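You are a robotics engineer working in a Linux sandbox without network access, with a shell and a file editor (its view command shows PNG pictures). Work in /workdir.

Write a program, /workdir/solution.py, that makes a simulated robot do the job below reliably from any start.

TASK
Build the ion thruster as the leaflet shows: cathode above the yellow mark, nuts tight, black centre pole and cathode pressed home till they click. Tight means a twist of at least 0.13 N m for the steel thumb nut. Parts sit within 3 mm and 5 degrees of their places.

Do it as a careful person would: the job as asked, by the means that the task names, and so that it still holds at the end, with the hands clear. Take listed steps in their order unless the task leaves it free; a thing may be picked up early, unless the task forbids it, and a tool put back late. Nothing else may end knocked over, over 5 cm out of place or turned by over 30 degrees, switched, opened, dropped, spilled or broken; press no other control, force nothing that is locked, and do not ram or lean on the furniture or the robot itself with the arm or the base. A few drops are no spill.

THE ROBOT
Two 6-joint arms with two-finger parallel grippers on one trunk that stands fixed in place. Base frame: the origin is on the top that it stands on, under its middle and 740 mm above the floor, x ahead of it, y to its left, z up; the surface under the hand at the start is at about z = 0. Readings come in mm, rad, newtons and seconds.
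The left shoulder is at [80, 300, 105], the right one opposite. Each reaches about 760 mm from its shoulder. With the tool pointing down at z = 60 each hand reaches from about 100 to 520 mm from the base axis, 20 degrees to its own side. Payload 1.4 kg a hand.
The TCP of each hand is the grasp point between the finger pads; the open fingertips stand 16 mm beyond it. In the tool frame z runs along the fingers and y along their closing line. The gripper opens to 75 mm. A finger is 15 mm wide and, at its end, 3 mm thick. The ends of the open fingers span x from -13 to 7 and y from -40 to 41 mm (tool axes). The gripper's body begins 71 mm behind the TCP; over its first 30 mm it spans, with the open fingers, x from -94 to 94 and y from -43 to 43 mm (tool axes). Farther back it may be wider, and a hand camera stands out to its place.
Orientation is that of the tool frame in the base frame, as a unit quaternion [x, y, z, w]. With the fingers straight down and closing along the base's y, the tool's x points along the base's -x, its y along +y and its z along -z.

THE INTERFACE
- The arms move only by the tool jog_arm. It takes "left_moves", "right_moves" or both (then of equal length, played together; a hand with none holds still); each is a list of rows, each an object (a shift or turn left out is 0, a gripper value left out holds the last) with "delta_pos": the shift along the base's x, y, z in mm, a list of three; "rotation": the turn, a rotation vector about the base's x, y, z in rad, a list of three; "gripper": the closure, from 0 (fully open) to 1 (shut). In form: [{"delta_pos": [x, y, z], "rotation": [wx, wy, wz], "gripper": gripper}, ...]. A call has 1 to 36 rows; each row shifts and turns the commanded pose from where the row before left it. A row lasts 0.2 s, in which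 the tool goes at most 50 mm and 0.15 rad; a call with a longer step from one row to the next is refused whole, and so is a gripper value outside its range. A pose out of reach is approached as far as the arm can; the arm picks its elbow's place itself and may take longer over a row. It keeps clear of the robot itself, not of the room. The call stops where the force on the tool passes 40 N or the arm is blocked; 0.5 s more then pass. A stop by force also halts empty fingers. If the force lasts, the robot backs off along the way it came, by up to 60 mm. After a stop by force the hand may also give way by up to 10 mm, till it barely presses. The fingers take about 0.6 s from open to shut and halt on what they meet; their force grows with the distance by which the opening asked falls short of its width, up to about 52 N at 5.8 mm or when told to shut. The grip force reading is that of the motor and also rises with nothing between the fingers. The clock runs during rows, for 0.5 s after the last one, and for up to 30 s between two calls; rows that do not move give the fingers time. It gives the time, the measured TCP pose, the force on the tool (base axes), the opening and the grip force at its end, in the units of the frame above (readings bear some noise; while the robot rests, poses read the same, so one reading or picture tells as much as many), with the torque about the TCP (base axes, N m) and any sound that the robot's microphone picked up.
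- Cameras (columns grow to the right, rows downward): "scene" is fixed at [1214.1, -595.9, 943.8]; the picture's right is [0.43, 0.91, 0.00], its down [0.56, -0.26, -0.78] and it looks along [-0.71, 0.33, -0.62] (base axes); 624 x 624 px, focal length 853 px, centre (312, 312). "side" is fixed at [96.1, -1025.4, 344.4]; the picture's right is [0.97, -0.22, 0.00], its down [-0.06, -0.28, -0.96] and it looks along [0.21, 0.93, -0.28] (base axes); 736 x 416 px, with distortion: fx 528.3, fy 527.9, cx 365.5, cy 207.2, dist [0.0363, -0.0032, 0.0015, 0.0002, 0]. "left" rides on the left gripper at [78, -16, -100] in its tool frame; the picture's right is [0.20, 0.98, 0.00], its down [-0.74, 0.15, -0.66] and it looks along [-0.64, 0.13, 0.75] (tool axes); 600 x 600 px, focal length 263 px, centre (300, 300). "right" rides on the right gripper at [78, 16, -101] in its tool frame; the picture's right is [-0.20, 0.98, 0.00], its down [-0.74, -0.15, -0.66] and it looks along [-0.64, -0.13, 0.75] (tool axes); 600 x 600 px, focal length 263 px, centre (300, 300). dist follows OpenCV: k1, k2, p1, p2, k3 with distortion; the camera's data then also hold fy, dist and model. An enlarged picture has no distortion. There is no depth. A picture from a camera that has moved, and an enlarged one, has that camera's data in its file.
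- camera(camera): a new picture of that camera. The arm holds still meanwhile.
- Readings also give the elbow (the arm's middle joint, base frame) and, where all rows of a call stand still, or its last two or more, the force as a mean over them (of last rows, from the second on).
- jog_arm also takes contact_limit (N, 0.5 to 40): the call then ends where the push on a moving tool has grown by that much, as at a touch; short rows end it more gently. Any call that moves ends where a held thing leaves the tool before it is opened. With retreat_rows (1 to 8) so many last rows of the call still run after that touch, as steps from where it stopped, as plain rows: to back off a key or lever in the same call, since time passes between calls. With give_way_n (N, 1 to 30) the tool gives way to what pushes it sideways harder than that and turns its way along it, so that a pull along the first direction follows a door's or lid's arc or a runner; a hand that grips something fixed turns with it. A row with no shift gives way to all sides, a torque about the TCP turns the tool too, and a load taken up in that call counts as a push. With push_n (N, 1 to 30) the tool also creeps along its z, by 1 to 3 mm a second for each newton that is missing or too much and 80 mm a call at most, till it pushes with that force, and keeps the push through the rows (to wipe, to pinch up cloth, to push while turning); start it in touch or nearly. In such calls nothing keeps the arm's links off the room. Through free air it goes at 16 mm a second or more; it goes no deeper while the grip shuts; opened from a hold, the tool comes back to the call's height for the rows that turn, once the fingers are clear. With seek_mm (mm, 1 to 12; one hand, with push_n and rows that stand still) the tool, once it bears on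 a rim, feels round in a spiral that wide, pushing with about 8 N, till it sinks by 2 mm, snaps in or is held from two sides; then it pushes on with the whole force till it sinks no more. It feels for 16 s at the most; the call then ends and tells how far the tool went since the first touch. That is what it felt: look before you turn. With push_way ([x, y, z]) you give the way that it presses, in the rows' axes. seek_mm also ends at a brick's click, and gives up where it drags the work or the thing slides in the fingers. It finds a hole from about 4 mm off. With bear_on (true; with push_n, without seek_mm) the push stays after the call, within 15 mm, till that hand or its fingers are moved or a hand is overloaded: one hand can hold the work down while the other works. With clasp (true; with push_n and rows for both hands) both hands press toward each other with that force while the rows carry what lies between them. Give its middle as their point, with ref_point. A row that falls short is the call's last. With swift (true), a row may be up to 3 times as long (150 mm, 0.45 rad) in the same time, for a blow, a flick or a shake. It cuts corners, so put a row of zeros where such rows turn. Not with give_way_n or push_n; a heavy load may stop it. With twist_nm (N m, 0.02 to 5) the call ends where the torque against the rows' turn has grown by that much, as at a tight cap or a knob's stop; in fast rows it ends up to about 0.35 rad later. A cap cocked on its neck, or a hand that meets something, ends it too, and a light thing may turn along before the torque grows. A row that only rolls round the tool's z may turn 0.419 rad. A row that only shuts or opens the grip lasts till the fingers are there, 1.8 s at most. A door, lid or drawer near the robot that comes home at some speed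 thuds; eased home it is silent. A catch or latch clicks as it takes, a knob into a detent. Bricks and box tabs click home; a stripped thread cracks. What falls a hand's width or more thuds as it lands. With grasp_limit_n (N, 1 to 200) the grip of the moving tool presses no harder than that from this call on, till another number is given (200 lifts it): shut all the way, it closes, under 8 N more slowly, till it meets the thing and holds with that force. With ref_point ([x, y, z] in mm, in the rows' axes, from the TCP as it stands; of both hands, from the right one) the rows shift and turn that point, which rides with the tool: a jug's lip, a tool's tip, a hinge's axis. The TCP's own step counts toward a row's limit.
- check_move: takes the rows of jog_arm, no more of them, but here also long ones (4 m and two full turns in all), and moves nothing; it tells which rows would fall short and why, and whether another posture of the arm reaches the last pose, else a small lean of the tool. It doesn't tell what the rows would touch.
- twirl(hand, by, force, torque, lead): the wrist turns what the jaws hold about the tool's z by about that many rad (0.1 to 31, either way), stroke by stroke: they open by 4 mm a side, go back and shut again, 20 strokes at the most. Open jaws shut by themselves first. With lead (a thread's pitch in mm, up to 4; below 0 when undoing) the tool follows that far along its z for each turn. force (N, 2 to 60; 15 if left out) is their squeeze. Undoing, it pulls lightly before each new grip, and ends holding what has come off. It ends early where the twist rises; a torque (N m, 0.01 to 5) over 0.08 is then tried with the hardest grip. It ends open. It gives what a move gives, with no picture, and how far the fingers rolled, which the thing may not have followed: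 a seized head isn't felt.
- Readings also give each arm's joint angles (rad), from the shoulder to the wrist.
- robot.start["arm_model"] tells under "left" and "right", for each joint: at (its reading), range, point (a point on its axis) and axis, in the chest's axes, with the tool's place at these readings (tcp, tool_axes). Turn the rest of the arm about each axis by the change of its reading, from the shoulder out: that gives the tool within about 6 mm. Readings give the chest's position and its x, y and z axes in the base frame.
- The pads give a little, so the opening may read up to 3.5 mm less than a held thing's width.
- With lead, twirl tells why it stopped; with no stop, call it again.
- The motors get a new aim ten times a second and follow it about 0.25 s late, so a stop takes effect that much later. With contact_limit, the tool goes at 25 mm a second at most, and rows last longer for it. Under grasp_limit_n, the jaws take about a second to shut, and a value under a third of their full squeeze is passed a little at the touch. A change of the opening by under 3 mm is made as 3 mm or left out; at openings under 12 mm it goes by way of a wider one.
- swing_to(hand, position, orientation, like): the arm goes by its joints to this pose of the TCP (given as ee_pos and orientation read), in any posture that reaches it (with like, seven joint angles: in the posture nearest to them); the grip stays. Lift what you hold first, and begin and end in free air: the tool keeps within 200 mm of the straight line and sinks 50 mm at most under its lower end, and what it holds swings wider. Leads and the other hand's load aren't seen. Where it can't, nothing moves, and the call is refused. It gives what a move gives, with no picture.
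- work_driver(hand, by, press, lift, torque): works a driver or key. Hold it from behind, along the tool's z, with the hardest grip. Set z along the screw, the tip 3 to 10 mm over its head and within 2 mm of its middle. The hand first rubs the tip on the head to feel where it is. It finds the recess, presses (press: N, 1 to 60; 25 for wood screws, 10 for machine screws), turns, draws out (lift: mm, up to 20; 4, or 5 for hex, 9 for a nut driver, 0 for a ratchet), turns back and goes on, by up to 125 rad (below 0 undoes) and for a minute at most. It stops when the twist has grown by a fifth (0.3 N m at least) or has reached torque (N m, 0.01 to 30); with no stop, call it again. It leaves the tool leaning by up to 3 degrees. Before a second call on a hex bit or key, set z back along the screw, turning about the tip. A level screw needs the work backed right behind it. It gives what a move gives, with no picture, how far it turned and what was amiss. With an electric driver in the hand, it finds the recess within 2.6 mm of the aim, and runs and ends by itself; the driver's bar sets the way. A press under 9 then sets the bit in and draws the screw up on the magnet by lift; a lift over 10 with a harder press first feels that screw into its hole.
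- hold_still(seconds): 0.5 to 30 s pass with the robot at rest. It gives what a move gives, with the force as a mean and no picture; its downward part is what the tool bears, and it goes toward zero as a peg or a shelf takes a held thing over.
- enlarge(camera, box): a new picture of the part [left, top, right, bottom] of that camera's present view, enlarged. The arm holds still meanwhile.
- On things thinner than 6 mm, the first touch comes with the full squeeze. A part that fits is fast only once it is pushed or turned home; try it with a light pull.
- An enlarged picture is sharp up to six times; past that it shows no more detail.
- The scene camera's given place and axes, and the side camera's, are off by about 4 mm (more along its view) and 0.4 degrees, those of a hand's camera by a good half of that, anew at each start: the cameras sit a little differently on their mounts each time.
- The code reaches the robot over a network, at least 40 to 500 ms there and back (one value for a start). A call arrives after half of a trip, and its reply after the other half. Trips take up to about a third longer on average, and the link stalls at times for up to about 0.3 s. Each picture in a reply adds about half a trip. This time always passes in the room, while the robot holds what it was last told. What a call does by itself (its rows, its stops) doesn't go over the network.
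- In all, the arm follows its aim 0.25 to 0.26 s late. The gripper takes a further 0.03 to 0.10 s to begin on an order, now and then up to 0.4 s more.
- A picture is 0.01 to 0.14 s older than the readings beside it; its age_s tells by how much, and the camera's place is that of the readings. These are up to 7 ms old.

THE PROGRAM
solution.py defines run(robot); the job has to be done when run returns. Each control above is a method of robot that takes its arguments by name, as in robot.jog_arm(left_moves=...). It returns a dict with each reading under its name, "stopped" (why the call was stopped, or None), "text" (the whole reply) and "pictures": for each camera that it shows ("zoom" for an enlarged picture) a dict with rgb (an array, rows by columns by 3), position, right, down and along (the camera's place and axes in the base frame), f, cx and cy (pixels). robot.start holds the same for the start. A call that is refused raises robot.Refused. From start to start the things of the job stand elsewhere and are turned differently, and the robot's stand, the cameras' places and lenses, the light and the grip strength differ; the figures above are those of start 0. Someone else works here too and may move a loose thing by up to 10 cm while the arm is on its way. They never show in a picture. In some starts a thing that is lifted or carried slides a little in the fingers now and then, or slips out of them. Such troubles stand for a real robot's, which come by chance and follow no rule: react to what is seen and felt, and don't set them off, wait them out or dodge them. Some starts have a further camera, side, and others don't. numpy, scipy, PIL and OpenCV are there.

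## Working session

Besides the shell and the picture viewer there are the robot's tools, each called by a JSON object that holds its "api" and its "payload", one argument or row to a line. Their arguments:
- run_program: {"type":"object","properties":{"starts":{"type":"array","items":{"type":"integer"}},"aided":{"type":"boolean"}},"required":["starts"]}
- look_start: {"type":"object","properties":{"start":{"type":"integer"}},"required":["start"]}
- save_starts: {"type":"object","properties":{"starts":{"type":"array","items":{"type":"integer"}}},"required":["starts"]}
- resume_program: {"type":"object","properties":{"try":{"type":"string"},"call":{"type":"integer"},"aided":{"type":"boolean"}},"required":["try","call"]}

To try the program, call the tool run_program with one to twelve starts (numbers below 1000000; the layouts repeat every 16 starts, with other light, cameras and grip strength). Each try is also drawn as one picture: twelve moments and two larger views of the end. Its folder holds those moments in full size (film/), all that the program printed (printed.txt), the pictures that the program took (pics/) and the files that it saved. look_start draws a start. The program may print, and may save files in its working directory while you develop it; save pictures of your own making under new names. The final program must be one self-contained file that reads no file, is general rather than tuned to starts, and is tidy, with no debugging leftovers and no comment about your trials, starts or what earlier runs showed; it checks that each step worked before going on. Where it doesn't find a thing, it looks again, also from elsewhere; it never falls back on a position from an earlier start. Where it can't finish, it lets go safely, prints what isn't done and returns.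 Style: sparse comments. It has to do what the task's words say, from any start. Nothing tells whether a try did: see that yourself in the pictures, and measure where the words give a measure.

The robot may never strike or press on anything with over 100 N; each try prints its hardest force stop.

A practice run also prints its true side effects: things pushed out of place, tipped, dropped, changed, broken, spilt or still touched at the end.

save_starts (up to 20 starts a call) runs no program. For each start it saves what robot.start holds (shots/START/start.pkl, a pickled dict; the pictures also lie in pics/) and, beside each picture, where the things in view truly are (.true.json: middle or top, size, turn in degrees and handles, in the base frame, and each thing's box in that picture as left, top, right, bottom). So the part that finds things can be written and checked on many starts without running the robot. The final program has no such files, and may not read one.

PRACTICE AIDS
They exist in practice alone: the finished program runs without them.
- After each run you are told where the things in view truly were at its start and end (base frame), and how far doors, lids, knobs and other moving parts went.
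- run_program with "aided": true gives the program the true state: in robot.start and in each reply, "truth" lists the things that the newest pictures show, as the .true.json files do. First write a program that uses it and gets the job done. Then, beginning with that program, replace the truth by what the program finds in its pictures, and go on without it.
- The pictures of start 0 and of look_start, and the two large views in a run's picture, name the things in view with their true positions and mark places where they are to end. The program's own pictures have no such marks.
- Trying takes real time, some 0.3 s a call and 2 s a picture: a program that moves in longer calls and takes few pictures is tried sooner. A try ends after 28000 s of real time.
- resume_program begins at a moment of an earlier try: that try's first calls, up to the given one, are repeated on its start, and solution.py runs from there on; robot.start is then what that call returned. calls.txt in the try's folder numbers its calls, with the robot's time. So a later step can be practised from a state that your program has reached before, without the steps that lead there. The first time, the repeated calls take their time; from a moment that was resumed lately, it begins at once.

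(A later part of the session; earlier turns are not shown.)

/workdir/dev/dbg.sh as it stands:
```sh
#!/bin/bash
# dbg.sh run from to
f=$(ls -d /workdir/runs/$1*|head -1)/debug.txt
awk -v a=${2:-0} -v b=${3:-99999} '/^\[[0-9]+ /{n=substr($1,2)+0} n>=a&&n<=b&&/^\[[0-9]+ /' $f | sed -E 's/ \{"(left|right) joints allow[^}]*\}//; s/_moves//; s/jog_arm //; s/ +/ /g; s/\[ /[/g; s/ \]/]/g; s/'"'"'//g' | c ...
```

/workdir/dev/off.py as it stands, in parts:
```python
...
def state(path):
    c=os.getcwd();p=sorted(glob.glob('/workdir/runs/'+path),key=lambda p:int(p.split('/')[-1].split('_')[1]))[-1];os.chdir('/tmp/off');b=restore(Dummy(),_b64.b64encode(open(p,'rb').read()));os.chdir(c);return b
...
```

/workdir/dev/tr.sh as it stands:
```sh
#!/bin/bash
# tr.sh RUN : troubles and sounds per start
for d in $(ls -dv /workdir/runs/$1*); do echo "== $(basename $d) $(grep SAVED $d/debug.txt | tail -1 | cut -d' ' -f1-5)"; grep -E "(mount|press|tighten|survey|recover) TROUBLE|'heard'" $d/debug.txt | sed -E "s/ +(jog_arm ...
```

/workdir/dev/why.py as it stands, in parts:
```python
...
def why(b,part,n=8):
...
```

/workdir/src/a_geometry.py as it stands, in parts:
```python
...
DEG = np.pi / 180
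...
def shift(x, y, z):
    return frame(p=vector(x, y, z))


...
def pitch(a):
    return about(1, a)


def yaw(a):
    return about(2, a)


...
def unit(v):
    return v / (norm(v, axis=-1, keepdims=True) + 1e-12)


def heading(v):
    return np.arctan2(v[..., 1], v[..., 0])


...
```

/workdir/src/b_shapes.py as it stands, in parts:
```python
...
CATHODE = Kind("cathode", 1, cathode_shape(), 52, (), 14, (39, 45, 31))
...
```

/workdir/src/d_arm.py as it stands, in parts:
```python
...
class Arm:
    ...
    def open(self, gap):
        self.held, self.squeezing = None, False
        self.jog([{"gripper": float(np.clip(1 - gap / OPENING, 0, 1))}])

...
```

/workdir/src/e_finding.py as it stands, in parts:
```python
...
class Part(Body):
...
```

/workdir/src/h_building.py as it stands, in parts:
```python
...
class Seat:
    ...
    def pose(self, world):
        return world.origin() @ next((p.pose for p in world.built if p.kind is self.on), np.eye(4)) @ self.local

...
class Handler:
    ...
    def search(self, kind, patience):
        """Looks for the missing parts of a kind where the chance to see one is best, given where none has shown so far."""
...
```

{"api": "run_program", "payload": {
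  "starts": [1,3,5,6,7,8,10,12,13,14,15,0]
}}

```text
start 1: the program ran to its end; ended at 1065 s after 756 calls; force stops 0; side effects: none; picture: runs/024_start1/film.png
truly, at the start (base frame, mm): small coil middle [235.0, 80.0, 23.0], turned -32.0 degrees; ceramic channel middle [418.0, -337.0, 28.0], turned -68.0 degrees; anode ring middle [542.0, -281.0, 13.0], turned -68.0 degrees; large coil middle [171.0, 120.0, 26.0], turned -32.0 degrees; large coil middle [298.0, 40.0, 26.0], turned -32.0 degrees; large coil middle [241.0, 165.0, 26.0], turned -32.0 degrees; large coil middle [309.0, 122.0, 26.0], turned -32.0 degrees; pole plate middle [571.0, -402.0, 16.0], turned -68.0 degrees; steel thumb nut middle [127.0, 56.0, 12.0], turned -32.0 degrees; steel thumb nut middle [171.0, 28.0, 12.0], turned -32.0 degrees; steel thumb nut middle [215.0, 0.0, 12.0], turned -32.0 degrees; steel thumb nut middle [259.0, -28.0, 12.0], turned -32.0 degrees; centre pole middle [445.0, -415.0, 12.0], turned -68.0 degrees; hollow cathode middle [622.0, -289.0, 12.0], turned -14.0 degrees; blue kit tray middle [508.0, -379.0, 6.0], turned -68.0 degrees; cathode holder middle [470.0, -478.0, 16.0], turned -68.0 degrees
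truly, at the end (base frame, mm): small coil middle [392.0, -139.0, 57.0], turned -71.0 degrees; ceramic channel middle [392.0, -139.0, 62.0], turned -37.0 degrees; anode ring middle [392.0, -140.0, 51.0], turned -47.0 degrees; large coil middle [388.0, -193.0, 60.0], turned -31.0 degrees; large coil middle [446.0, -143.0, 60.0], turned -61.0 degrees; large coil middle [338.0, -135.0, 60.0], turned -82.0 degrees; large coil middle [395.0, -86.0, 60.0], turned -32.0 degrees; pole plate middle [392.0, -140.0, 94.0], turned -49.0 degrees; steel thumb nut middle [388.0, -193.0, 94.0], turned -108.0 degrees; steel thumb nut middle [338.0, -135.0, 94.0], turned -91.0 degrees; steel thumb nut middle [396.0, -85.0, 94.0], turned -76.0 degrees; steel thumb nut middle [445.0, -143.0, 94.0], turned -62.0 degrees; centre pole middle [392.0, -139.0, 90.0], turned -27.0 degrees; hollow cathode middle [648.0, -296.0, 8.0], turned 171.0 degrees; cathode holder middle [470.0, -478.0, 16.0], turned -68.0 degrees; blue kit tray middle [508.0, -379.0, 6.0], turned -68.0 degrees
mount: the cathode can't be reached
mount: the cathode can't be reached
mount: the cathode can't be reached
mount: the cathode can't be reached
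mount: the cathode can't be reached
mount: the cathode can't be reached
mount: the cathode can't be reached
FAILED True

start 3: the program ran to its end; ended at 1327 s after 784 calls; force stops 0; side effects: none; picture: runs/024_start3/film.png
truly, at the start (base frame, mm): small coil middle [406.0, 188.0, 23.0], turned -92.0 degrees; ceramic channel middle [240.0, -222.0, 28.0], turned -97.0 degrees; anode ring middle [375.0, -233.0, 13.0], turned -97.0 degrees; large coil middle [409.0, 263.0, 26.0], turned -92.0 degrees; large coil middle [403.0, 113.0, 26.0], turned -92.0 degrees; large coil middle [483.0, 225.0, 26.0], turned -92.0 degrees; large coil middle [479.0, 145.0, 26.0], turned -92.0 degrees; pole plate middle [343.0, -352.0, 16.0], turned -97.0 degrees; steel thumb nut middle [331.0, 270.0, 12.0], turned -92.0 degrees; steel thumb nut middle [329.0, 218.0, 12.0], turned -92.0 degrees; steel thumb nut middle [327.0, 166.0, 12.0], turned -92.0 degrees; steel thumb nut middle [325.0, 114.0, 12.0], turned -92.0 degrees; centre pole middle [226.0, -303.0, 12.0], turned -97.0 degrees; hollow cathode middle [272.0, -137.0, 8.0], turned -82.0 degrees; blue kit tray middle [298.0, -302.0, 6.0], turned -97.0 degrees; black kit tray middle [406.0, 188.0, 6.0], turned -92.0 degrees
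truly, at the end (base frame, mm): small coil middle [357.0, -49.0, 57.0], turned -127.0 degrees; ceramic channel middle [357.0, -49.0, 62.0], turned -82.0 degrees; anode ring middle [358.0, -49.0, 51.0], turned -72.0 degrees; large coil middle [316.0, -83.0, 60.0], turned 33.0 degrees; large coil middle [392.0, -90.0, 60.0], turned -131.0 degrees; large coil middle [323.0, -8.0, 60.0], turned -136.0 degrees; large coil middle [398.0, -15.0, 60.0], turned -96.0 degrees; pole plate middle [357.0, -49.0, 94.0], turned -95.0 degrees; steel thumb nut middle [316.0, -84.0, 94.0], turned -171.0 degrees; steel thumb nut middle [322.0, -8.0, 94.0], turned -142.0 degrees; steel thumb nut middle [398.0, -14.0, 94.0], turned -123.0 degrees; steel thumb nut middle [392.0, -90.0, 94.0], turned -120.0 degrees; centre pole middle [357.0, -49.0, 90.0], turned -52.0 degrees; hollow cathode middle [354.0, -88.0, 116.0], turned -1.0 degrees; cathode holder middle [218.0, -371.0, 16.0], turned -97.0 degrees; blue kit tray middle [298.0, -302.0, 6.0], turned -97.0 degrees
mount: the large coil slipped out of the fingers
mount: the thumb nut is not between the fingers
DONE True

start 5: the program ran to its end; ended at 1256 s after 774 calls; force stops 0; side effects: none; picture: runs/024_start5/film.png
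truly, at the start (base frame, mm): small coil middle [312.0, 240.0, 23.0], turned -90.0 degrees; ceramic channel middle [248.0, -212.0, 28.0], turned -99.0 degrees; anode ring middle [383.0, -228.0, 13.0], turned -99.0 degrees; large coil middle [312.0, 315.0, 26.0], turned -90.0 degrees; large coil middle [313.0, 165.0, 26.0], turned -90.0 degrees; large coil middle [387.0, 280.0, 26.0], turned -90.0 degrees; large coil middle [388.0, 200.0, 26.0], turned -90.0 degrees; pole plate middle [346.0, -347.0, 16.0], turned -99.0 degrees; steel thumb nut middle [234.0, 317.0, 12.0], turned -90.0 degrees; steel thumb nut middle [234.0, 265.0, 12.0], turned -90.0 degrees; steel thumb nut middle [235.0, 213.0, 12.0], turned -90.0 degrees; steel thumb nut middle [235.0, 161.0, 12.0], turned -90.0 degrees; centre pole middle [231.0, -293.0, 12.0], turned -99.0 degrees; hollow cathode middle [187.0, -77.0, 8.0], turned 112.0 degrees; blue kit tray middle [303.0, -294.0, 6.0], turned -99.0 degrees; black kit tray middle [312.0, 240.0, 6.0], turned -90.0 degrees
truly, at the end (base frame, mm): small coil middle [331.0, -18.0, 57.0], turned -120.0 degrees; ceramic channel middle [331.0, -18.0, 62.0], turned -81.0 degrees; anode ring middle [332.0, -19.0, 51.0], turned 49.0 degrees; large coil middle [292.0, -55.0, 60.0], turned 168.0 degrees; large coil middle [368.0, -57.0, 60.0], turned -111.0 degrees; large coil middle [294.0, 21.0, 60.0], turned -131.0 degrees; large coil middle [370.0, 19.0, 60.0], turned -61.0 degrees; pole plate middle [331.0, -19.0, 94.0], turned -91.0 degrees; steel thumb nut middle [292.0, -55.0, 94.0], turned 160.0 degrees; steel thumb nut middle [294.0, 21.0, 94.0], turned 105.0 degrees; steel thumb nut middle [370.0, 19.0, 94.0], turned -167.0 degrees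; steel thumb nut middle [368.0, -57.0, 94.0], turned -141.0 degrees; centre pole middle [331.0, -18.0, 90.0], turned -78.0 degrees; hollow cathode middle [330.0, -58.0, 116.0], turned -143.0 degrees; cathode holder middle [220.0, -360.0, 16.0], turned -99.0 degrees; blue kit tray middle [303.0, -294.0, 6.0], turned -99.0 degrees
mount: the cathode can't be reached
DONE True

start 6: the program ran to its end; ended at 1694 s after 929 calls; force stops 0; side effects: none; picture: runs/024_start6/film.png
truly, at the start (base frame, mm): small coil middle [363.0, 59.0, 23.0], turned -97.0 degrees; ceramic channel middle [267.0, -377.0, 28.0], turned -80.0 degrees; anode ring middle [400.0, -348.0, 13.0], turned -80.0 degrees; large coil middle [371.0, 133.0, 26.0], turned -97.0 degrees; large coil middle [354.0, -16.0, 26.0], turned -97.0 degrees; large coil middle [442.0, 90.0, 26.0], turned -97.0 degrees; large coil middle [432.0, 10.0, 26.0], turned -97.0 degrees; pole plate middle [403.0, -472.0, 16.0], turned -80.0 degrees; steel thumb nut middle [294.0, 145.0, 12.0], turned -97.0 degrees; steel thumb nut middle [288.0, 93.0, 12.0], turned -97.0 degrees; steel thumb nut middle [282.0, 42.0, 12.0], turned -97.0 degrees; steel thumb nut middle [276.0, -10.0, 12.0], turned -97.0 degrees; centre pole middle [277.0, -458.0, 12.0], turned -80.0 degrees; hollow cathode middle [143.0, -378.0, 8.0], turned -8.0 degrees; blue kit tray middle [346.0, -436.0, 6.0], turned -80.0 degrees; leaflet middle [642.0, -216.0, 133.0], turned -96.0 degrees
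truly, at the end (base frame, mm): small coil middle [326.0, -154.0, 57.0], turned -119.0 degrees; ceramic channel middle [326.0, -155.0, 62.0], turned -33.0 degrees; anode ring middle [325.0, -155.0, 51.0], turned -43.0 degrees; large coil middle [285.0, -191.0, 60.0], turned -129.0 degrees; large coil middle [361.0, -195.0, 60.0], turned -149.0 degrees; large coil middle [289.0, -115.0, 60.0], turned -130.0 degrees; large coil middle [366.0, -119.0, 60.0], turned -109.0 degrees; pole plate middle [325.0, -155.0, 94.0], turned -93.0 degrees; steel thumb nut middle [286.0, -191.0, 94.0], turned -147.0 degrees; steel thumb nut middle [289.0, -115.0, 94.0], turned 60.0 degrees; steel thumb nut middle [365.0, -119.0, 94.0], turned -146.0 degrees; steel thumb nut middle [362.0, -194.0, 94.0], turned 112.0 degrees; centre pole middle [326.0, -155.0, 90.0], turned -23.0 degrees; hollow cathode middle [323.0, -194.0, 116.0], turned 157.0 degrees; cathode holder middle [288.0, -525.0, 16.0], turned -80.0 degrees; blue kit tray middle [346.0, -436.0, 6.0], turned -80.0 degrees
mount: the thumb nut is not where it was
mount: the cathode does not go in
DONE True

start 7: the program ran to its end; ended at 1347 s after 891 calls; force stops 0; side effects: none; picture: runs/024_start7/film.png
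truly, at the start (base frame, mm): small coil middle [431.0, 211.0, 23.0], turned -95.0 degrees; ceramic channel middle [366.0, -257.0, 28.0], turned -78.0 degrees; anode ring middle [498.0, -224.0, 13.0], turned -78.0 degrees; large coil middle [437.0, 286.0, 26.0], turned -95.0 degrees; large coil middle [425.0, 136.0, 26.0], turned -95.0 degrees; large coil middle [509.0, 245.0, 26.0], turned -95.0 degrees; large coil middle [502.0, 165.0, 26.0], turned -95.0 degrees; pole plate middle [505.0, -348.0, 16.0], turned -78.0 degrees; steel thumb nut middle [359.0, 295.0, 12.0], turned -95.0 degrees; steel thumb nut middle [355.0, 243.0, 12.0], turned -95.0 degrees; steel thumb nut middle [351.0, 192.0, 12.0], turned -95.0 degrees; steel thumb nut middle [347.0, 140.0, 12.0], turned -95.0 degrees; centre pole middle [378.0, -338.0, 12.0], turned -78.0 degrees; hollow cathode middle [236.0, -218.0, 8.0], turned -109.0 degrees; blue kit tray middle [447.0, -314.0, 6.0], turned -78.0 degrees; black kit tray middle [431.0, 211.0, 6.0], turned -95.0 degrees
truly, at the end (base frame, mm): small coil middle [395.0, -56.0, 57.0], turned -135.0 degrees; ceramic channel middle [395.0, -56.0, 62.0], turned -48.0 degrees; anode ring middle [396.0, -56.0, 51.0], turned -128.0 degrees; large coil middle [359.0, -95.0, 60.0], turned 168.0 degrees; large coil middle [435.0, -92.0, 60.0], turned -170.0 degrees; large coil middle [356.0, -19.0, 60.0], turned -132.0 degrees; large coil middle [432.0, -16.0, 60.0], turned -163.0 degrees; pole plate middle [395.0, -56.0, 94.0], turned -88.0 degrees; steel thumb nut middle [359.0, -95.0, 94.0], turned -161.0 degrees; steel thumb nut middle [356.0, -20.0, 94.0], turned -168.0 degrees; steel thumb nut middle [431.0, -16.0, 94.0], turned -131.0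 degrees; steel thumb nut middle [435.0, -92.0, 94.0], turned -166.0 degrees; centre pole middle [395.0, -56.0, 90.0], turned -36.0 degrees; hollow cathode middle [397.0, -96.0, 116.0], turned 121.0 degrees; cathode holder middle [392.0, -405.0, 16.0], turned -78.0 degrees; blue kit tray middle [447.0, -314.0, 6.0], turned -78.0 degrees
mount: the ceramic channel is not where it was
mount: the ceramic channel can't be put there as it is held
DONE True

start 8: the program ran to its end; ended at 1601 s after 745 calls; force stops 0; side effects: none; picture: runs/024_start8/film.png
truly, at the start (base frame, mm): small coil middle [290.0, 224.0, 23.0], turned -79.0 degrees; ceramic channel middle [256.0, -286.0, 28.0], turned -64.0 degrees; anode ring middle [375.0, -220.0, 13.0], turned -64.0 degrees; large coil middle [276.0, 298.0, 26.0], turned -79.0 degrees; large coil middle [303.0, 150.0, 26.0], turned -79.0 degrees; large coil middle [356.0, 277.0, 26.0], turned -79.0 degrees; large coil middle [371.0, 198.0, 26.0], turned -79.0 degrees; pole plate middle [413.0, -339.0, 16.0], turned -64.0 degrees; steel thumb nut middle [199.0, 287.0, 12.0], turned -79.0 degrees; steel thumb nut middle [208.0, 235.0, 12.0], turned -79.0 degrees; steel thumb nut middle [218.0, 184.0, 12.0], turned -79.0 degrees; steel thumb nut middle [227.0, 133.0, 12.0], turned -79.0 degrees; centre pole middle [288.0, -361.0, 12.0], turned -64.0 degrees; hollow cathode middle [177.0, -94.0, 8.0], turned -168.0 degrees; blue kit tray middle [348.0, -320.0, 6.0], turned -64.0 degrees; black kit tray middle [290.0, 224.0, 6.0], turned -79.0 degrees
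truly, at the end (base frame, mm): small coil middle [357.0, -52.0, 57.0], turned -112.0 degrees; ceramic channel middle [356.0, -52.0, 62.0], turned -27.0 degrees; anode ring middle [356.0, -52.0, 51.0], turned -137.0 degrees; large coil middle [317.0, -87.0, 60.0], turned 172.0 degrees; large coil middle [393.0, -91.0, 60.0], turned -154.0 degrees; large coil middle [321.0, -11.0, 60.0], turned -123.0 degrees; large coil middle [397.0, -15.0, 60.0], turned -49.0 degrees; pole plate middle [357.0, -52.0, 94.0], turned -93.0 degrees; steel thumb nut middle [317.0, -87.0, 94.0], turned 132.0 degrees; steel thumb nut middle [321.0, -12.0, 94.0], turned -127.0 degrees; steel thumb nut middle [397.0, -16.0, 94.0], turned -125.0 degrees; steel thumb nut middle [393.0, -92.0, 94.0], turned -112.0 degrees; centre pole middle [357.0, -52.0, 90.0], turned -6.0 degrees; hollow cathode middle [354.0, -91.0, 116.0], turned -168.0 degrees; cathode holder middle [318.0, -422.0, 16.0], turned -64.0 degrees; blue kit tray middle [348.0, -320.0, 6.0], turned -64.0 degrees
DONE True

start 10: the program ran to its end; ended at 1198 s after 737 calls; force stops 0; side effects: none; picture: runs/024_start10/film.png
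truly, at the start (base frame, mm): small coil middle [335.0, 141.0, 23.0], turned -107.0 degrees; ceramic channel middle [278.0, -336.0, 28.0], turned -113.0 degrees; anode ring middle [406.0, -384.0, 13.0], turned -113.0 degrees; large coil middle [357.0, 213.0, 26.0], turned -107.0 degrees; large coil middle [314.0, 69.0, 26.0], turned -107.0 degrees; large coil middle [418.0, 158.0, 26.0], turned -107.0 degrees; large coil middle [395.0, 81.0, 26.0], turned -107.0 degrees; pole plate middle [341.0, -490.0, 16.0], turned -113.0 degrees; steel thumb nut middle [283.0, 238.0, 12.0], turned -107.0 degrees; steel thumb nut middle [268.0, 188.0, 12.0], turned -107.0 degrees; steel thumb nut middle [253.0, 138.0, 12.0], turned -107.0 degrees; steel thumb nut middle [238.0, 89.0, 12.0], turned -107.0 degrees; centre pole middle [242.0, -410.0, 12.0], turned -113.0 degrees; hollow cathode middle [225.0, -180.0, 8.0], turned -116.0 degrees; black kit tray middle [335.0, 141.0, 6.0], turned -107.0 degrees; blue kit tray middle [313.0, -429.0, 6.0], turned -113.0 degrees
truly, at the end (base frame, mm): small coil middle [351.0, -137.0, 57.0], turned -135.0 degrees; ceramic channel middle [351.0, -137.0, 62.0], turned -72.0 degrees; anode ring middle [351.0, -137.0, 51.0], turned -72.0 degrees; large coil middle [314.0, -176.0, 60.0], turned 164.0 degrees; large coil middle [390.0, -174.0, 60.0], turned -165.0 degrees; large coil middle [313.0, -100.0, 60.0], turned -145.0 degrees; large coil middle [389.0, -98.0, 60.0], turned -125.0 degrees; pole plate middle [351.0, -137.0, 94.0], turned -89.0 degrees; steel thumb nut middle [314.0, -176.0, 94.0], turned -174.0 degrees; steel thumb nut middle [313.0, -100.0, 94.0], turned -152.0 degrees; steel thumb nut middle [389.0, -98.0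, 94.0], turned -169.0 degrees; steel thumb nut middle [390.0, -174.0, 94.0], turned -157.0 degrees; centre pole middle [352.0, -137.0, 90.0], turned -51.0 degrees; hollow cathode middle [352.0, -176.0, 116.0], turned -87.0 degrees; cathode holder middle [216.0, -472.0, 16.0], turned -113.0 degrees; blue kit tray middle [313.0, -429.0, 6.0], turned -113.0 degrees
DONE True

start 12: the program ran to its end; ended at 1098 s after 651 calls; force stops 0; side effects: none; picture: runs/024_start12/film.png
truly, at the start (base frame, mm): small coil middle [279.0, 14.0, 23.0], turned -68.0 degrees; ceramic channel middle [218.0, -423.0, 28.0], turned -114.0 degrees; anode ring middle [345.0, -473.0, 13.0], turned -114.0 degrees; large coil middle [251.0, 84.0, 26.0], turned -68.0 degrees; large coil middle [307.0, -56.0, 26.0], turned -68.0 degrees; large coil middle [334.0, 79.0, 26.0], turned -68.0 degrees; large coil middle [363.0, 5.0, 26.0], turned -68.0 degrees; pole plate middle [279.0, -578.0, 16.0], turned -114.0 degrees; steel thumb nut middle [178.0, 58.0, 12.0], turned -68.0 degrees; steel thumb nut middle [197.0, 9.0, 12.0], turned -68.0 degrees; steel thumb nut middle [216.0, -39.0, 12.0], turned -68.0 degrees; steel thumb nut middle [235.0, -87.0, 12.0], turned -68.0 degrees; centre pole middle [181.0, -497.0, 12.0], turned -114.0 degrees; hollow cathode middle [211.0, -552.0, 12.0], turned 121.0 degrees; leaflet middle [653.0, -266.0, 133.0], turned -89.0 degrees; blue kit tray middle [251.0, -517.0, 6.0], turned -114.0 degrees
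truly, at the end (base frame, mm): small coil middle [376.0, -258.0, 57.0], turned -120.0 degrees; ceramic channel middle [376.0, -257.0, 62.0], turned -65.0 degrees; anode ring middle [375.0, -258.0, 51.0], turned -75.0 degrees; large coil middle [337.0, -295.0, 60.0], turned -90.0 degrees; large coil middle [413.0, -296.0, 60.0], turned -121.0 degrees; large coil middle [339.0, -219.0, 60.0], turned -140.0 degrees; large coil middle [415.0, -220.0, 60.0], turned -101.0 degrees; pole plate middle [376.0, -257.0, 94.0], turned -91.0 degrees; steel thumb nut middle [337.0, -295.0, 94.0], turned -149.0 degrees; steel thumb nut middle [339.0, -219.0, 94.0], turned -147.0 degrees; steel thumb nut middle [415.0, -220.0, 94.0], turned -123.0 degrees; steel thumb nut middle [413.0, -296.0, 94.0], turned -122.0 degrees; centre pole middle [376.0, -257.0, 90.0], turned -45.0 degrees; hollow cathode middle [375.0, -296.0, 116.0], turned -86.0 degrees; cathode holder middle [154.0, -559.0, 16.0], turned -114.0 degrees; blue kit tray middle [251.0, -517.0, 6.0], turned -114.0 degrees
mount: the cathode can't be reached
DONE True

start 13: the program ran to its end; ended at 1591 s after 872 calls; force stops 0; side effects: none; picture: runs/024_start13/film.png
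truly, at the start (base frame, mm): small coil middle [416.0, 160.0, 23.0], turned -86.0 degrees; ceramic channel middle [295.0, -308.0, 28.0], turned -89.0 degrees; anode ring middle [431.0, -301.0, 13.0], turned -89.0 degrees; large coil middle [412.0, 234.0, 26.0], turned -86.0 degrees; large coil middle [421.0, 85.0, 26.0], turned -86.0 degrees; large coil middle [489.0, 204.0, 26.0], turned -86.0 degrees; large coil middle [494.0, 124.0, 26.0], turned -86.0 degrees; pole plate middle [414.0, -424.0, 16.0], turned -89.0 degrees; steel thumb nut middle [334.0, 233.0, 12.0], turned -86.0 degrees; steel thumb nut middle [337.0, 181.0, 12.0], turned -86.0 degrees; steel thumb nut middle [340.0, 129.0, 12.0], turned -86.0 degrees; steel thumb nut middle [344.0, 77.0, 12.0], turned -86.0 degrees; centre pole middle [292.0, -390.0, 12.0], turned -89.0 degrees; hollow cathode middle [246.0, -179.0, 8.0], turned 65.0 degrees; blue kit tray middle [364.0, -379.0, 6.0], turned -89.0 degrees; black kit tray middle [416.0, 160.0, 6.0], turned -86.0 degrees
truly, at the end (base frame, mm): small coil middle [387.0, -103.0, 57.0], turned -114.0 degrees; ceramic channel middle [387.0, -103.0, 62.0], turned -52.0 degrees; anode ring middle [387.0, -103.0, 51.0], turned -176.0 degrees; large coil middle [350.0, -142.0, 60.0], turned -175.0 degrees; large coil middle [426.0, -140.0, 60.0], turned -145.0 degrees; large coil middle [348.0, -66.0, 60.0], turned -125.0 degrees; large coil middle [424.0, -64.0, 60.0], turned -175.0 degrees; pole plate middle [387.0, -103.0, 94.0], turned -88.0 degrees; steel thumb nut middle [350.0, -142.0, 94.0], turned -153.0 degrees; steel thumb nut middle [348.0, -66.0, 94.0], turned 160.0 degrees; steel thumb nut middle [424.0, -64.0, 94.0], turned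 -156.0 degrees; steel thumb nut middle [426.0, -140.0, 94.0], turned -115.0 degrees; centre pole middle [387.0, -103.0, 90.0], turned -36.0 degrees; hollow cathode middle [388.0, -142.0, 116.0], turned -143.0 degrees; cathode holder middle [292.0, -458.0, 16.0], turned -89.0 degrees; blue kit tray middle [364.0, -379.0, 6.0], turned -89.0 degrees
mount: the ceramic channel is not where it was
DONE True

start 14: the program ran to its end; ended at 1340 s after 714 calls; force stops 0; side effects: none; picture: runs/024_start14/film.png
truly, at the start (base frame, mm): small coil middle [332.0, 284.0, 23.0], turned -88.0 degrees; ceramic channel middle [325.0, -133.0, 28.0], turned -87.0 degrees; anode ring middle [460.0, -120.0, 13.0], turned -87.0 degrees; large coil middle [330.0, 359.0, 26.0], turned -88.0 degrees; large coil middle [335.0, 209.0, 26.0], turned -88.0 degrees; large coil middle [406.0, 327.0, 26.0], turned -88.0 degrees; large coil middle [408.0, 247.0, 26.0], turned -88.0 degrees; pole plate middle [449.0, -243.0, 16.0], turned -87.0 degrees; steel thumb nut middle [252.0, 360.0, 12.0], turned -88.0 degrees; steel thumb nut middle [253.0, 308.0, 12.0], turned -88.0 degrees; steel thumb nut middle [255.0, 256.0, 12.0], turned -88.0 degrees; steel thumb nut middle [257.0, 204.0, 12.0], turned -88.0 degrees; centre pole middle [325.0, -215.0, 12.0], turned -87.0 degrees; hollow cathode middle [203.0, -258.0, 8.0], turned -170.0 degrees; black kit tray middle [332.0, 284.0, 6.0], turned -88.0 degrees; cathode holder middle [329.0, -283.0, 16.0], turned -87.0 degrees
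truly, at the end (base frame, mm): small coil middle [344.0, 10.0, 57.0], turned -134.0 degrees; ceramic channel middle [344.0, 10.0, 62.0], turned -73.0 degrees; anode ring middle [344.0, 10.0, 51.0], turned -62.0 degrees; large coil middle [309.0, -30.0, 60.0], turned 156.0 degrees; large coil middle [384.0, -26.0, 60.0], turned -113.0 degrees; large coil middle [303.0, 45.0, 60.0], turned -144.0 degrees; large coil middle [379.0, 50.0, 60.0], turned -74.0 degrees; pole plate middle [344.0, 10.0, 94.0], turned -86.0 degrees; steel thumb nut middle [309.0, -31.0, 94.0], turned 179.0 degrees; steel thumb nut middle [304.0, 45.0, 94.0], turned -144.0 degrees; steel thumb nut middle [380.0, 50.0, 94.0], turned -145.0 degrees; steel thumb nut middle [385.0, -26.0, 94.0], turned -108.0 degrees; centre pole middle [344.0, 10.0, 90.0], turned -63.0 degrees; hollow cathode middle [346.0, -30.0, 116.0], turned -125.0 degrees; cathode holder middle [329.0, -283.0, 16.0], turned -87.0 degrees; black kit tray middle [332.0, 284.0, 6.0], turned -88.0 degrees
DONE True

start 15: the program ran to its end; ended at 1252 s after 717 calls; force stops 0; side effects: none; picture: runs/024_start15/film.png
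truly, at the start (base frame, mm): small coil middle [376.0, 96.0, 23.0], turned -111.0 degrees; ceramic channel middle [235.0, -278.0, 28.0], turned -109.0 degrees; anode ring middle [366.0, -317.0, 13.0], turned -109.0 degrees; large coil middle [402.0, 166.0, 26.0], turned -111.0 degrees; large coil middle [349.0, 25.0, 26.0], turned -111.0 degrees; large coil middle [460.0, 107.0, 26.0], turned -111.0 degrees; large coil middle [432.0, 32.0, 26.0], turned -111.0 degrees; pole plate middle [309.0, -427.0, 16.0], turned -109.0 degrees; steel thumb nut middle [331.0, 196.0, 12.0], turned -111.0 degrees; steel thumb nut middle [312.0, 147.0, 12.0], turned -111.0 degrees; steel thumb nut middle [294.0, 99.0, 12.0], turned -111.0 degrees; steel thumb nut middle [275.0, 50.0, 12.0], turned -111.0 degrees; centre pole middle [205.0, -354.0, 12.0], turned -109.0 degrees; hollow cathode middle [167.0, -394.0, 12.0], turned -90.0 degrees; blue kit tray middle [276.0, -368.0, 6.0], turned -109.0 degrees; black kit tray middle [376.0, 96.0, 6.0], turned -111.0 degrees
truly, at the end (base frame, mm): small coil middle [375.0, -145.0, 57.0], turned -136.0 degrees; ceramic channel middle [375.0, -145.0, 62.0], turned -86.0 degrees; anode ring middle [375.0, -144.0, 51.0], turned -167.0 degrees; large coil middle [333.0, -179.0, 60.0], turned 176.0 degrees; large coil middle [409.0, -187.0, 60.0], turned -167.0 degrees; large coil middle [341.0, -104.0, 60.0], turned -137.0 degrees; large coil middle [417.0, -111.0, 60.0], turned -126.0 degrees; pole plate middle [375.0, -145.0, 94.0], turned -96.0 degrees; steel thumb nut middle [333.0, -179.0, 94.0], turned -162.0 degrees; steel thumb nut middle [341.0, -103.0, 94.0], turned -148.0 degrees; steel thumb nut middle [417.0, -111.0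, 94.0], turned -168.0 degrees; steel thumb nut middle [409.0, -187.0, 94.0], turned -153.0 degrees; centre pole middle [375.0, -145.0, 90.0], turned -55.0 degrees; hollow cathode middle [371.0, -184.0, 116.0], turned 104.0 degrees; cathode holder middle [183.0, -422.0, 16.0], turned -109.0 degrees; blue kit tray middle [276.0, -368.0, 6.0], turned -109.0 degrees
DONE True

start 0: the program ran to its end; ended at 1173 s after 721 calls; force stops 0; side effects: none; picture: runs/024_start0/film.png
truly, at the start (base frame, mm): small coil middle [337.0, 168.0, 23.0], turned -63.0 degrees; ceramic channel middle [196.0, -317.0, 28.0], turned -86.0 degrees; anode ring middle [332.0, -302.0, 13.0], turned -86.0 degrees; large coil middle [303.0, 235.0, 26.0], turned -63.0 degrees; large coil middle [371.0, 101.0, 26.0], turned -63.0 degrees; large coil middle [386.0, 237.0, 26.0], turned -63.0 degrees; large coil middle [422.0, 166.0, 26.0], turned -63.0 degrees; pole plate middle [322.0, -426.0, 16.0], turned -86.0 degrees; steel thumb nut middle [232.0, 203.0, 12.0], turned -63.0 degrees; steel thumb nut middle [256.0, 156.0, 12.0], turned -63.0 degrees; steel thumb nut middle [279.0, 110.0, 12.0], turned -63.0 degrees; steel thumb nut middle [302.0, 63.0, 12.0], turned -63.0 degrees; centre pole middle [198.0, -399.0, 12.0], turned -86.0 degrees; hollow cathode middle [299.0, -542.0, 8.0], turned -25.0 degrees; black kit tray middle [337.0, 168.0, 6.0], turned -63.0 degrees; blue kit tray middle [269.0, -384.0, 6.0], turned -86.0 degrees
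truly, at the end (base frame, mm): small coil middle [347.0, -105.0, 57.0], turned -93.0 degrees; ceramic channel middle [347.0, -105.0, 62.0], turned 115.0 degrees; anode ring middle [347.0, -105.0, 51.0], turned -56.0 degrees; large coil middle [309.0, -68.0, 60.0], turned -105.0 degrees; large coil middle [385.0, -143.0, 60.0], turned -133.0 degrees; large coil middle [310.0, -144.0, 60.0], turned -153.0 degrees; large coil middle [385.0, -67.0, 60.0], turned 116.0 degrees; pole plate middle [347.0, -105.0, 94.0], turned -89.0 degrees; steel thumb nut middle [310.0, -144.0, 94.0], turned -118.0 degrees; steel thumb nut middle [309.0, -68.0, 94.0], turned -105.0 degrees; steel thumb nut middle [385.0, -67.0, 94.0], turned -97.0 degrees; steel thumb nut middle [386.0, -143.0, 94.0], turned -94.0 degrees; centre pole middle [347.0, -105.0, 90.0], turned -52.0 degrees; hollow cathode middle [347.0, -145.0, 116.0], turned 89.0 degrees; cathode holder middle [202.0, -467.0, 16.0], turned -86.0 degrees; blue kit tray middle [269.0, -384.0, 6.0], turned -86.0 degrees
mount: the centre pole is not where it was
DONE True
```

```bash
cd /workdir; dev/tr.sh 024 70; cat /tmp/pl2_0.txt /tmp/pl2_1.txt
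```

```text
== 024_start0 [718 2231s] SAVED 718 s20
[170] mount the centre pole is not where it was;[206] heard snap;[716] heard snap;
== 024_start1 [719 2100s] SAVED 719 s18
[200] heard snap;[724] mount the cathode can't be reached;[729] mount the cathode can't be reached;[734] mount the cathode can't be reached;[739] mount the cathode can't be reached;[744] mount the cathode can't be reached;[749] mount the cathode can't be reached;[754] mount the cathode can't be reached;
== 024_start3 [782 2385s] SAVED 782 s20
[197] heard snap;[213] mount the large coil slipped out of the fingers;[361] mount the thumb nut is not between the fingers;[780] heard snap;
== 024_start5 [771 2418s] SAVED 771 s20
[221] heard snap;[710] mount the cathode can't be reached;[769] heard snap;
== 024_start6 [927 3260s] SAVED 927 s20
[297] heard snap;[434] mount the thumb nut is not where it was;[879] mount the cathode does not go in;[925] heard snap;
== 024_start7 [889 2602s] SAVED 889 s20
[181] mount the ceramic channel is not where it was;[204] mount the ceramic channel can't be put there as it is held;[298] heard snap;[886] heard snap;
== 024_start8 [742 2789s] SAVED 742 s20
[216] heard snap;[740] heard snap;
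== 024_start10 [734 2292s] SAVED 734 s20
[209] heard snap;[732] heard snap;
== 024_start12 [648 2143s] SAVED 648 s20
[180] heard snap;[606] mount the cathode can't be reached;[646] heard snap;
== 024_start13 [869 2778s] SAVED 869 s20
[193] mount the ceramic channel is not where it was;[276] heard snap;[867] heard snap;
== 024_start14 [711 2416s] SAVED 711 s20
[187] heard snap;[709] heard snap;
== 024_start15 [715 2535s] SAVED 715 s20
[179] heard snap;[713] heard snap;
11 thumb nut 90 [278. -22.  12.] 4.8 right rest92 span 18 lean 90 slant 0 13s
8 thumb nut 90 [332.  53.   8.] 5.7 left rest92 span 16 lean 90 slant 10 94s
9 thumb nut 180 [296. -66.  20.] NONE take=False 351s
0 thumb nut 180 [321.  57.  12.] NONE take=True 100s
0 centre pole 90 [ 331. -205.   11.] 5.2 right rest92 span 16 lean 90 slant 0 119s
9 centre pole 90 [ 302. -176.   11.] 5.6 right rest92 span 23 lean 120 slant 31 103s
8 centre pole 180 [ 340. -224.   12.] 7.9 right rest92 span 23 lean 138 slant 42 60s
10 centre pole 180 [ 231. -252.    8.] NONE take=True 60s
10 large coil 90 [415. -36.  14.] 3.7 left rest92 span 44 lean 90 slant 0 100s
5 large coil 90 [394. 263.  18.] 2.9 left rest0 span 28 lean 48 slant 42 11s
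7 small coil 90 [475. 183.  15.] 3.8 left rest92 span 38 lean 90 slant 20 95s
5 small coil 90 [336. 139.  15.] 3.4 left rest92 span 23 lean 102 slant 12 27s
4 ceramic channel 90 [ 368. -267.   28.] 1.4 right rest0 span 56 lean 48 slant 46 5s
0 ceramic channel 90 [ 179. -267.   28.] 1.2 right rest0 span 56 lean 54 slant 37 8s
10 ceramic channel 180 [ 298. -262.   24.] 3.7 right rest92 span 56 lean 138 slant 42 28s
4 ceramic channel 180 [ 259. -178.   24.] 3.7 left rest92 span 56 lean 126 slant 54 22s
0 anode ring 90 [ 347. -306.   28.] 3.3 right direct span 49 lean 42 slant 48 22s
12 anode ring 90 [ 398. -405.   24.] 4.0 right rest92 span 49 lean 90 slant 0 38s
Traceback (most recent call last):
  File "/workdir/dev/pl2.py", line 7, in <module>
    part=max(w.spare(kind),key=lambda p:p.score);o=w.origin()[:3,3];m0=part.middle
ValueError: max() iterable argument is empty
6 thumb nut 90 [ 338. -191.   20.] NONE take=False 23s
7 thumb nut 90 [411.   2.  20.] NONE take=False 32s
11 thumb nut 180 [253. -63.  12.] NONE take=True 75s
7 thumb nut 180 [337.  81.   8.] NONE take=True 173s
6 centre pole 90 [ 217. -236.   11.] 3.0 left direct span 23 lean 48 slant 42 29s
6 centre pole 90 [ 298. -327.   15.] 3.8 right rest92 span 23 lean 90 slant 0 88s
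5 centre pole 180 [349. -63.  20.] NONE take=False 104s
8 centre pole 180 [ 284. -190.    8.] NONE take=True 47s
8 large coil 90 [357.  89.  14.] 3.1 left rest92 span 28 lean 90 slant 10 25s
7 large coil 90 [385.  21.  26.] 3.1 right rest92 span 28 lean 102 slant 16 55s
3 small coil 90 [398. 167.  15.] 2.6 left rest0 span 23 lean 48 slant 42 26s
11 small coil 90 [311. -81.  15.] 3.1 right rest92 span 23 lean 90 slant 0 15s
5 ceramic channel 90 [ 222. -127.   28.] 1.3 right rest0 span 56 lean 54 slant 37 8s
8 ceramic channel 90 [ 251. -240.   32.] 2.0 left rest0 span 56 lean 48 slant 46 11s
12 ceramic channel 180 [ 251. -383.   24.] 4.0 right rest92 span 56 lean 132 slant 48 47s
10 ceramic channel 180 [ 336. -253.   24.] 3.8 right rest92 span 56 lean 138 slant 42 27s
12 anode ring 90 [ 270. -388.   24.] 3.8 right direct span 49 lean 48 slant 46 61s
2 anode ring 90 [ 470. -380.   24.] 3.9 right direct span 49 lean 48 slant 42 45s
9 cathode 90 [ 343. -124.   20.] 1.7 right direct span 14 lean 60 slant 36 43s
10 cathode 90 [ 161. -147.    8.] 1.7 right direct span 14 lean 72 slant 18 9s
```

```bash
cd /workdir; grep -E "(tile .* cathode \['|scan .*cathode@|plan cathode|match cathode [01])" runs/024_start1/debug.txt | cut -c1-150 | sed -E 's/ +/ /g' | head -24
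```

```text
[91 429s] fit inspect match cathode 0.88/232 [ 0.78 -0.15 -0.43 -0.08 -0.39 0. ] at [ 617.7 -310.2 17.2] f=1579
[91 430s] fit inspect match cathode 0.39/228 [ 0.51 0.32 -10.71 0.64 3.85 0.01] at [ 637.6 -252.5 3.3] f=1579
[91 430s] fit inspect match cathode 0.47/205 [-10.77 -0.06 -13.69 -0.08 21.12 0.03] at [ 646.8 -254.2 -3.8] f=1579
[91 430s] tile 90 cathode ['cathode@[ 626. -286. 11.] 0.88 tilt 103']
[139 595s] fit recheck match cathode 0.49/231 [ 3.72 -0.64 -3.07 0.01 -0.46 -0. ] at [ 613.6 -311.6 19.6] f=263
[140 596s] fit inspect match cathode 0.82/231 [ 2.06 -5.42 -0.78 -0.8 0.39 0. ] at [ 612.5 -309.9 14.4] f=1579
[308 1030s] fit recheck match cathode 0.41/206 [ -5.1 13.85 -10.31 1.84 -6.56 0.06] at [ 623.3 -324.1 26.5] f=263
[309 1032s] fit inspect match cathode 0.14/209 [-1.57 2.12 -2.66 3.8 2.32 0.14] at [ 616. -315.1 17.9] f=1579
[309 1032s] fit inspect match cathode 0.16/220 [-6.95 4.11 -2.12 10.38 7.7 -0.02] at [ 621.2 -316.8 16.2] f=1579
[309 1033s] scan 2.4s + [] - ['cathode@[ 623. -288. 11.]']
[724 2111s] fit inspect match cathode 0.82/208 [-5.4 2.84 0.27 -1.25 0. -0.01] at [ 645. -319.2 8.5] f=1579
[724 2112s] fit inspect match cathode 0.41/208 [ 2.5 1.83 7.6 -0.41 -4.62 0. ] at [ 648.4 -274.8 7.5] f=1579
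[724 2112s] fit inspect match cathode 0.34/208 [-1.55 3.92 0.45 2.38 7.4 0.07] at [ 651.2 -268.1 3.2] f=1579
[724 2112s] tile 723 cathode ['cathode@[ 649. -293. 8.] 0.82 tilt 91']
[724 2112s] plan cathode@[ 649. -293. 8.] site[ 418. -169. 92.]
[729 2122s] fit inspect match cathode 0.85/207 [-1.19 2.53 -0.21 -1.73 -3.01 -0.01] at [ 644.6 -318.3 8.5] f=1579
[729 2122s] fit inspect match cathode 0.43/208 [ 5.97 1.75 7.83 -0.51 -5.68 0.01] at [ 645.5 -273.7 9.4] f=1579
[729 2122s] fit inspect match cathode 0.46/208 [ 5.08 1.78 13.79 -0.58 -5.01 0.01] at [ 645.3 -279.7 9. ] f=1579
[729 2122s] tile 728 cathode ['cathode@[ 648. -293. 8.] 0.85 tilt 92']
[729 2122s] plan cathode@[ 648. -293. 8.] site[ 418. -169. 92.]
[734 2132s] fit inspect match cathode 0.84/207 [-3.04 2.52 0.04 -1.68 -0.67 -0. ] at [ 645.4 -318.6 8.1] f=1579
[734 2132s] fit inspect match cathode 0.45/207 [12.35 1.46 8.42 -1.02 -5.59 -0. ] at [ 641. -273.8 13.3] f=1579
[734 2132s] fit inspect match cathode 0.44/207 [ 7.32 1.59 13.86 -0.95 -5.81 -0. ] at [ 644.1 -279.9 10.3] f=1579
[734 2132s] tile 733 cathode ['cathode@[ 649. -293. 7.] 0.84 tilt 91']
```

```bash
cd /workdir/dev; cat > t.py <<'EOF'
from why import *
b=state('024_start1/state_719*');w=b.world
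ax=unit(np.array([3.5,25,-.8]));T=shift(645,-319,8.4)@yaw(heading(ax))@pitch(92*DEG)
p=Part(CATHODE,T);p.score=.85;w.loose.append(p)
print([ (e.pose[:3,3],heading(e.pose[:,0])/DEG) for e in w.easels+w.trays])
why(b,p,6)
EOF
python t.py; cd ..; python - <<'EOF'
import cv2,glob
fs=sorted(glob.glob('/workdir/runs/024_start1/film/*'));print([f.split('/')[-1] for f in fs])
ps=sorted(glob.glob('/workdir/runs/024_start1/pics/*right.png'));print(len(ps),ps[-1])
a=cv2.imread(ps[-1]);b=cv2.imread('/workdir/runs/024_start1/pics/000_scene.png')
import numpy as np
cv2.imwrite('/workdir/pics/a.png',np.hstack([a,cv2.resize(b,(600,600))]))
EOF
```

```text
[(array([652.,  48.,   0.]), np.float64(-50.00000000000001)), (array([ 512., -380.,    0.]), np.float64(22.0)), (array([236.,  80.,   0.]), np.float64(58.00000000000001))]
[ 648.6  -293.27    7.49] axis [ 0.14  0.99 -0.03] [('?', array([ 512., -380.,   -0.]))]
right 0
left 0
['00_0s.png', '01_39s.png', '02_79s.png', '03_133s.png', '04_188s.png', '05_260s.png', '06_360s.png', '07_504s.png', '08_691s.png', '09_808s.png', '10_947s.png', '11_1065s.png']
32 /workdir/runs/024_start1/pics/808_right.png
```

View /workdir/pics/a.png

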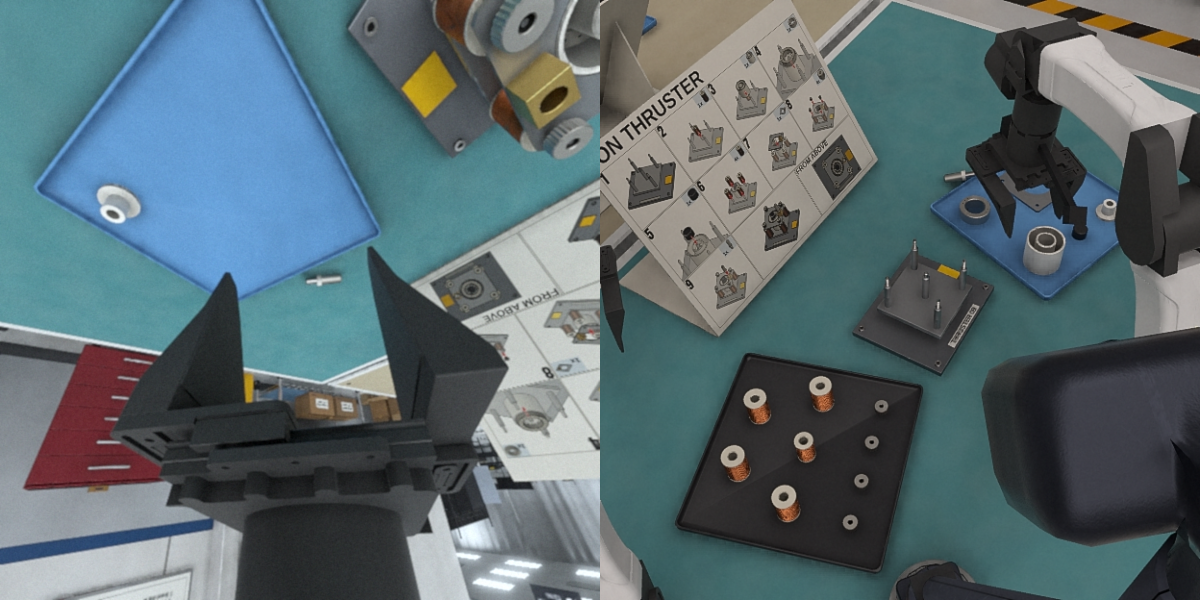

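```bash
cd /workdir; cat > dev/slips.py <<'EOF'
import glob,re,sys
for d in sorted(glob.glob(f'/workdir/runs/{sys.argv[1]}*/debug.txt')):
    L=open(d).read().split('\n')
    for i,l in enumerate(L):
        m=re.search(r'\] mount TROUBLE the (.*) (slipped|is not where)',l)
        if m:
            j=max(k for k in range(i) if 'jog_arm' in L[k]);pos=re.search(r'\} (\[.*?\])',L[j])[1]
            n=int(l[1:].split()[0]);g=next((x for x in L[i:] if '] grasp' in x and m[1]+'@' in x),'')
            f=next((x for x in L[i:] if re.search(r"(tile .*|scan .*\+ \[[^-]*)'"+m[1],x)),'')
            print(d.split('/')[-2],n,m[1],m[2],re.sub(' +',' ',pos),'->',f[:6],re.sub(' +',' ',(re.search(m[1]+r"@[^']*",f) or [''])[0]).split('@')[-1])
EOF
python dev/slips.py '02[1-4]'; dev/dbg.sh 024_start5 705 722 190 | grep -E "plan|tile|locate ->|grasp "; dev/dbg.sh 024_start12 600 620 190 | grep -E "plan|tile|locate ->|grasp "
```

```text
021_start11 102 ceramic channel slipped [ 223.6 -407.8 85.1] -> [106 2 [ 225. -414. 27.] 0.99
021_start12 122 anode ring is not where [ 348.4 -471.9 59.8] -> [127 3 [ 264. -468. 12.] 0.97
021_start12 140 anode ring slipped [ 271.6 -469.6 139.2] -> [144 3 [ 270. -476. 11.] 0.92
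021_start15 150 centre pole slipped [ 209.8 -353.8 133.3] ->  
021_start2 67 small coil is not where [244. -72.3 74.1] -> [72 18 [184. -51. 24.] 0.76
021_start4 312 pole plate slipped [ 368.9 -521.4 58. ] -> [320 6 [ 384. -492. 16.] 0.97
021_start5 422 thumb nut is not where [232.7 219.6 53.5] -> [429 8 [318. 163. 10.] 0.73
021_start6 122 anode ring is not where [ 399.1 -342.4 57.4] -> [130 3 [ 309. -360. 12.] 0.96
021_start7 90 small coil slipped [427.5 213.9 64.1] -> [95 20 [428. 212. 25.] 0.77
021_start7 111 small coil slipped [432. 192. 151.4] ->  
021_start9 68 small coil is not where [316. 199.7 70.6] -> [73 18 [280. 259. 24.] 0.80
021_start9 85 small coil slipped [281.1 262. 132.8] -> [91 21 [282. 248. 25.] 0.80
023_start0 273 large coil slipped [380.7 -60.5 114.2] ->  
023_start11 165 centre pole slipped [ 195.5 -482. 59.4] -> [170 3 [ 192. -491. 11.] 0.68
023_start12 164 centre pole slipped [ 241.9 -475.2 145.5] ->  
023_start4 230 large coil slipped [471.8 15.5 161.1] -> [241 4 [476. 35. 26.] 0.80
023_start6 735 cathode is not where [ 138.5 -352.9 58.2] -> [741 1 [ 147. -377. 7.] 0.75 tilt 92
023_start6 754 cathode is not where [ 138. -352.5 58.8] -> [760 1 [ 147. -377. 7.] 0.74 tilt 92
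023_start6 773 cathode is not where [ 137.8 -353.7 58.3] -> [779 2 [ 147. -377. 7.] 0.72 tilt 93
023_start6 792 cathode is not where [ 137.1 -352.9 58. ] -> [798 2 [ 147. -377. 7.] 0.78 tilt 92
023_start6 811 cathode is not where [ 136.9 -351.2 58.5] -> [817 2 [ 147. -377. 7.] 0.71 tilt 93
023_start6 830 cathode is not where [ 138. -351.4 57. ] ->  
024_start0 170 centre pole is not where [ 196.3 -411.1 59.1] -> [175 6 [ 226. -332. 11.] 0.76
024_start13 193 ceramic channel is not where [ 293.5 -306.8 84.2] -> [201 7 [ 368. -298. 28.] 0.90
024_start3 213 large coil slipped [404.3 94.8 168.8] -> [219 7 [402. 99. 26.] 0.90
024_start6 434 thumb nut is not where [283.7 -26.4 59.6] -> [468 1 [274. -10. 13.] 0.84
024_start7 181 ceramic channel is not where [ 364.7 -254.9 91.7] -> [188 6 [ 424. -270. 28.] 0.91
[710 2138s] locate -> [cathode@[189. -73. 3.]]
[710 2138s] plan cathode@[189. -73. 3.] site[329. -59. 92.]
[716 2156s] tile 715 cathode [cathode@[186. -78. 6.] 0.91 tilt 91]
[716 2156s] locate -> [cathode@[186. -78. 6.]]
[716 2156s] plan cathode@[186. -78. 6.] site[329. -59. 92.]
[716 2230s] plan -> opt(cost=3.73 arm=left above=[-1.31 0.59 1.37 1.26 -0.07 1.31] part=cathode@[186. -78. 6.] goal=site[156. -46. 8.])
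[720 2275s] grasp left cathode@[185. -79. 7.] [11.9 0. 37.7 0. -84. 0.] opt(cost=0.67 above=[-1.31 0.59 1.37 1.26 -0.06 1.31] gap=28.00)
[604 1897s] locate -> [cathode@[213. -550. 12.]]
[604 1897s] plan cathode@[213. -550. 12.] site[374. -297. 92.]
[604 1905s] plan -> opt(cost=2.56 arm=right above=[-0.99 0.03 2.07 0.81 0.03 0.04] part=cathode@[213. -550. 12.] goal=site[374. -297. 92.])
[606 1917s] locate -> [cathode@[213. -551. 8.]]
[606 1917s] plan cathode@[213. -551. 8.] site[374. -297. 92.]
[611 1931s] tile 610 cathode [cathode@[212. -549. 12.] 0.85 tilt 93]
[611 1931s] locate -> [cathode@[212. -549. 12.]]
[611 1931s] plan cathode@[212. -549. 12.] site[374. -297. 92.]
[611 1938s] plan -> opt(cost=2.45 arm=right above=[-1. 0.02 2.08 0.8 0.02 0.05] part=cathode@[212. -549. 12.] goal=site[374. -297. 92.])
[613 1953s] grasp right cathode@[212. -550. 10.] [11.7 0. 41.5 -0. -102. -0.] opt(cost=1.27 above=[-1. 0.02 2.09 0.8 0.02 0.05] gap=28.00)
```

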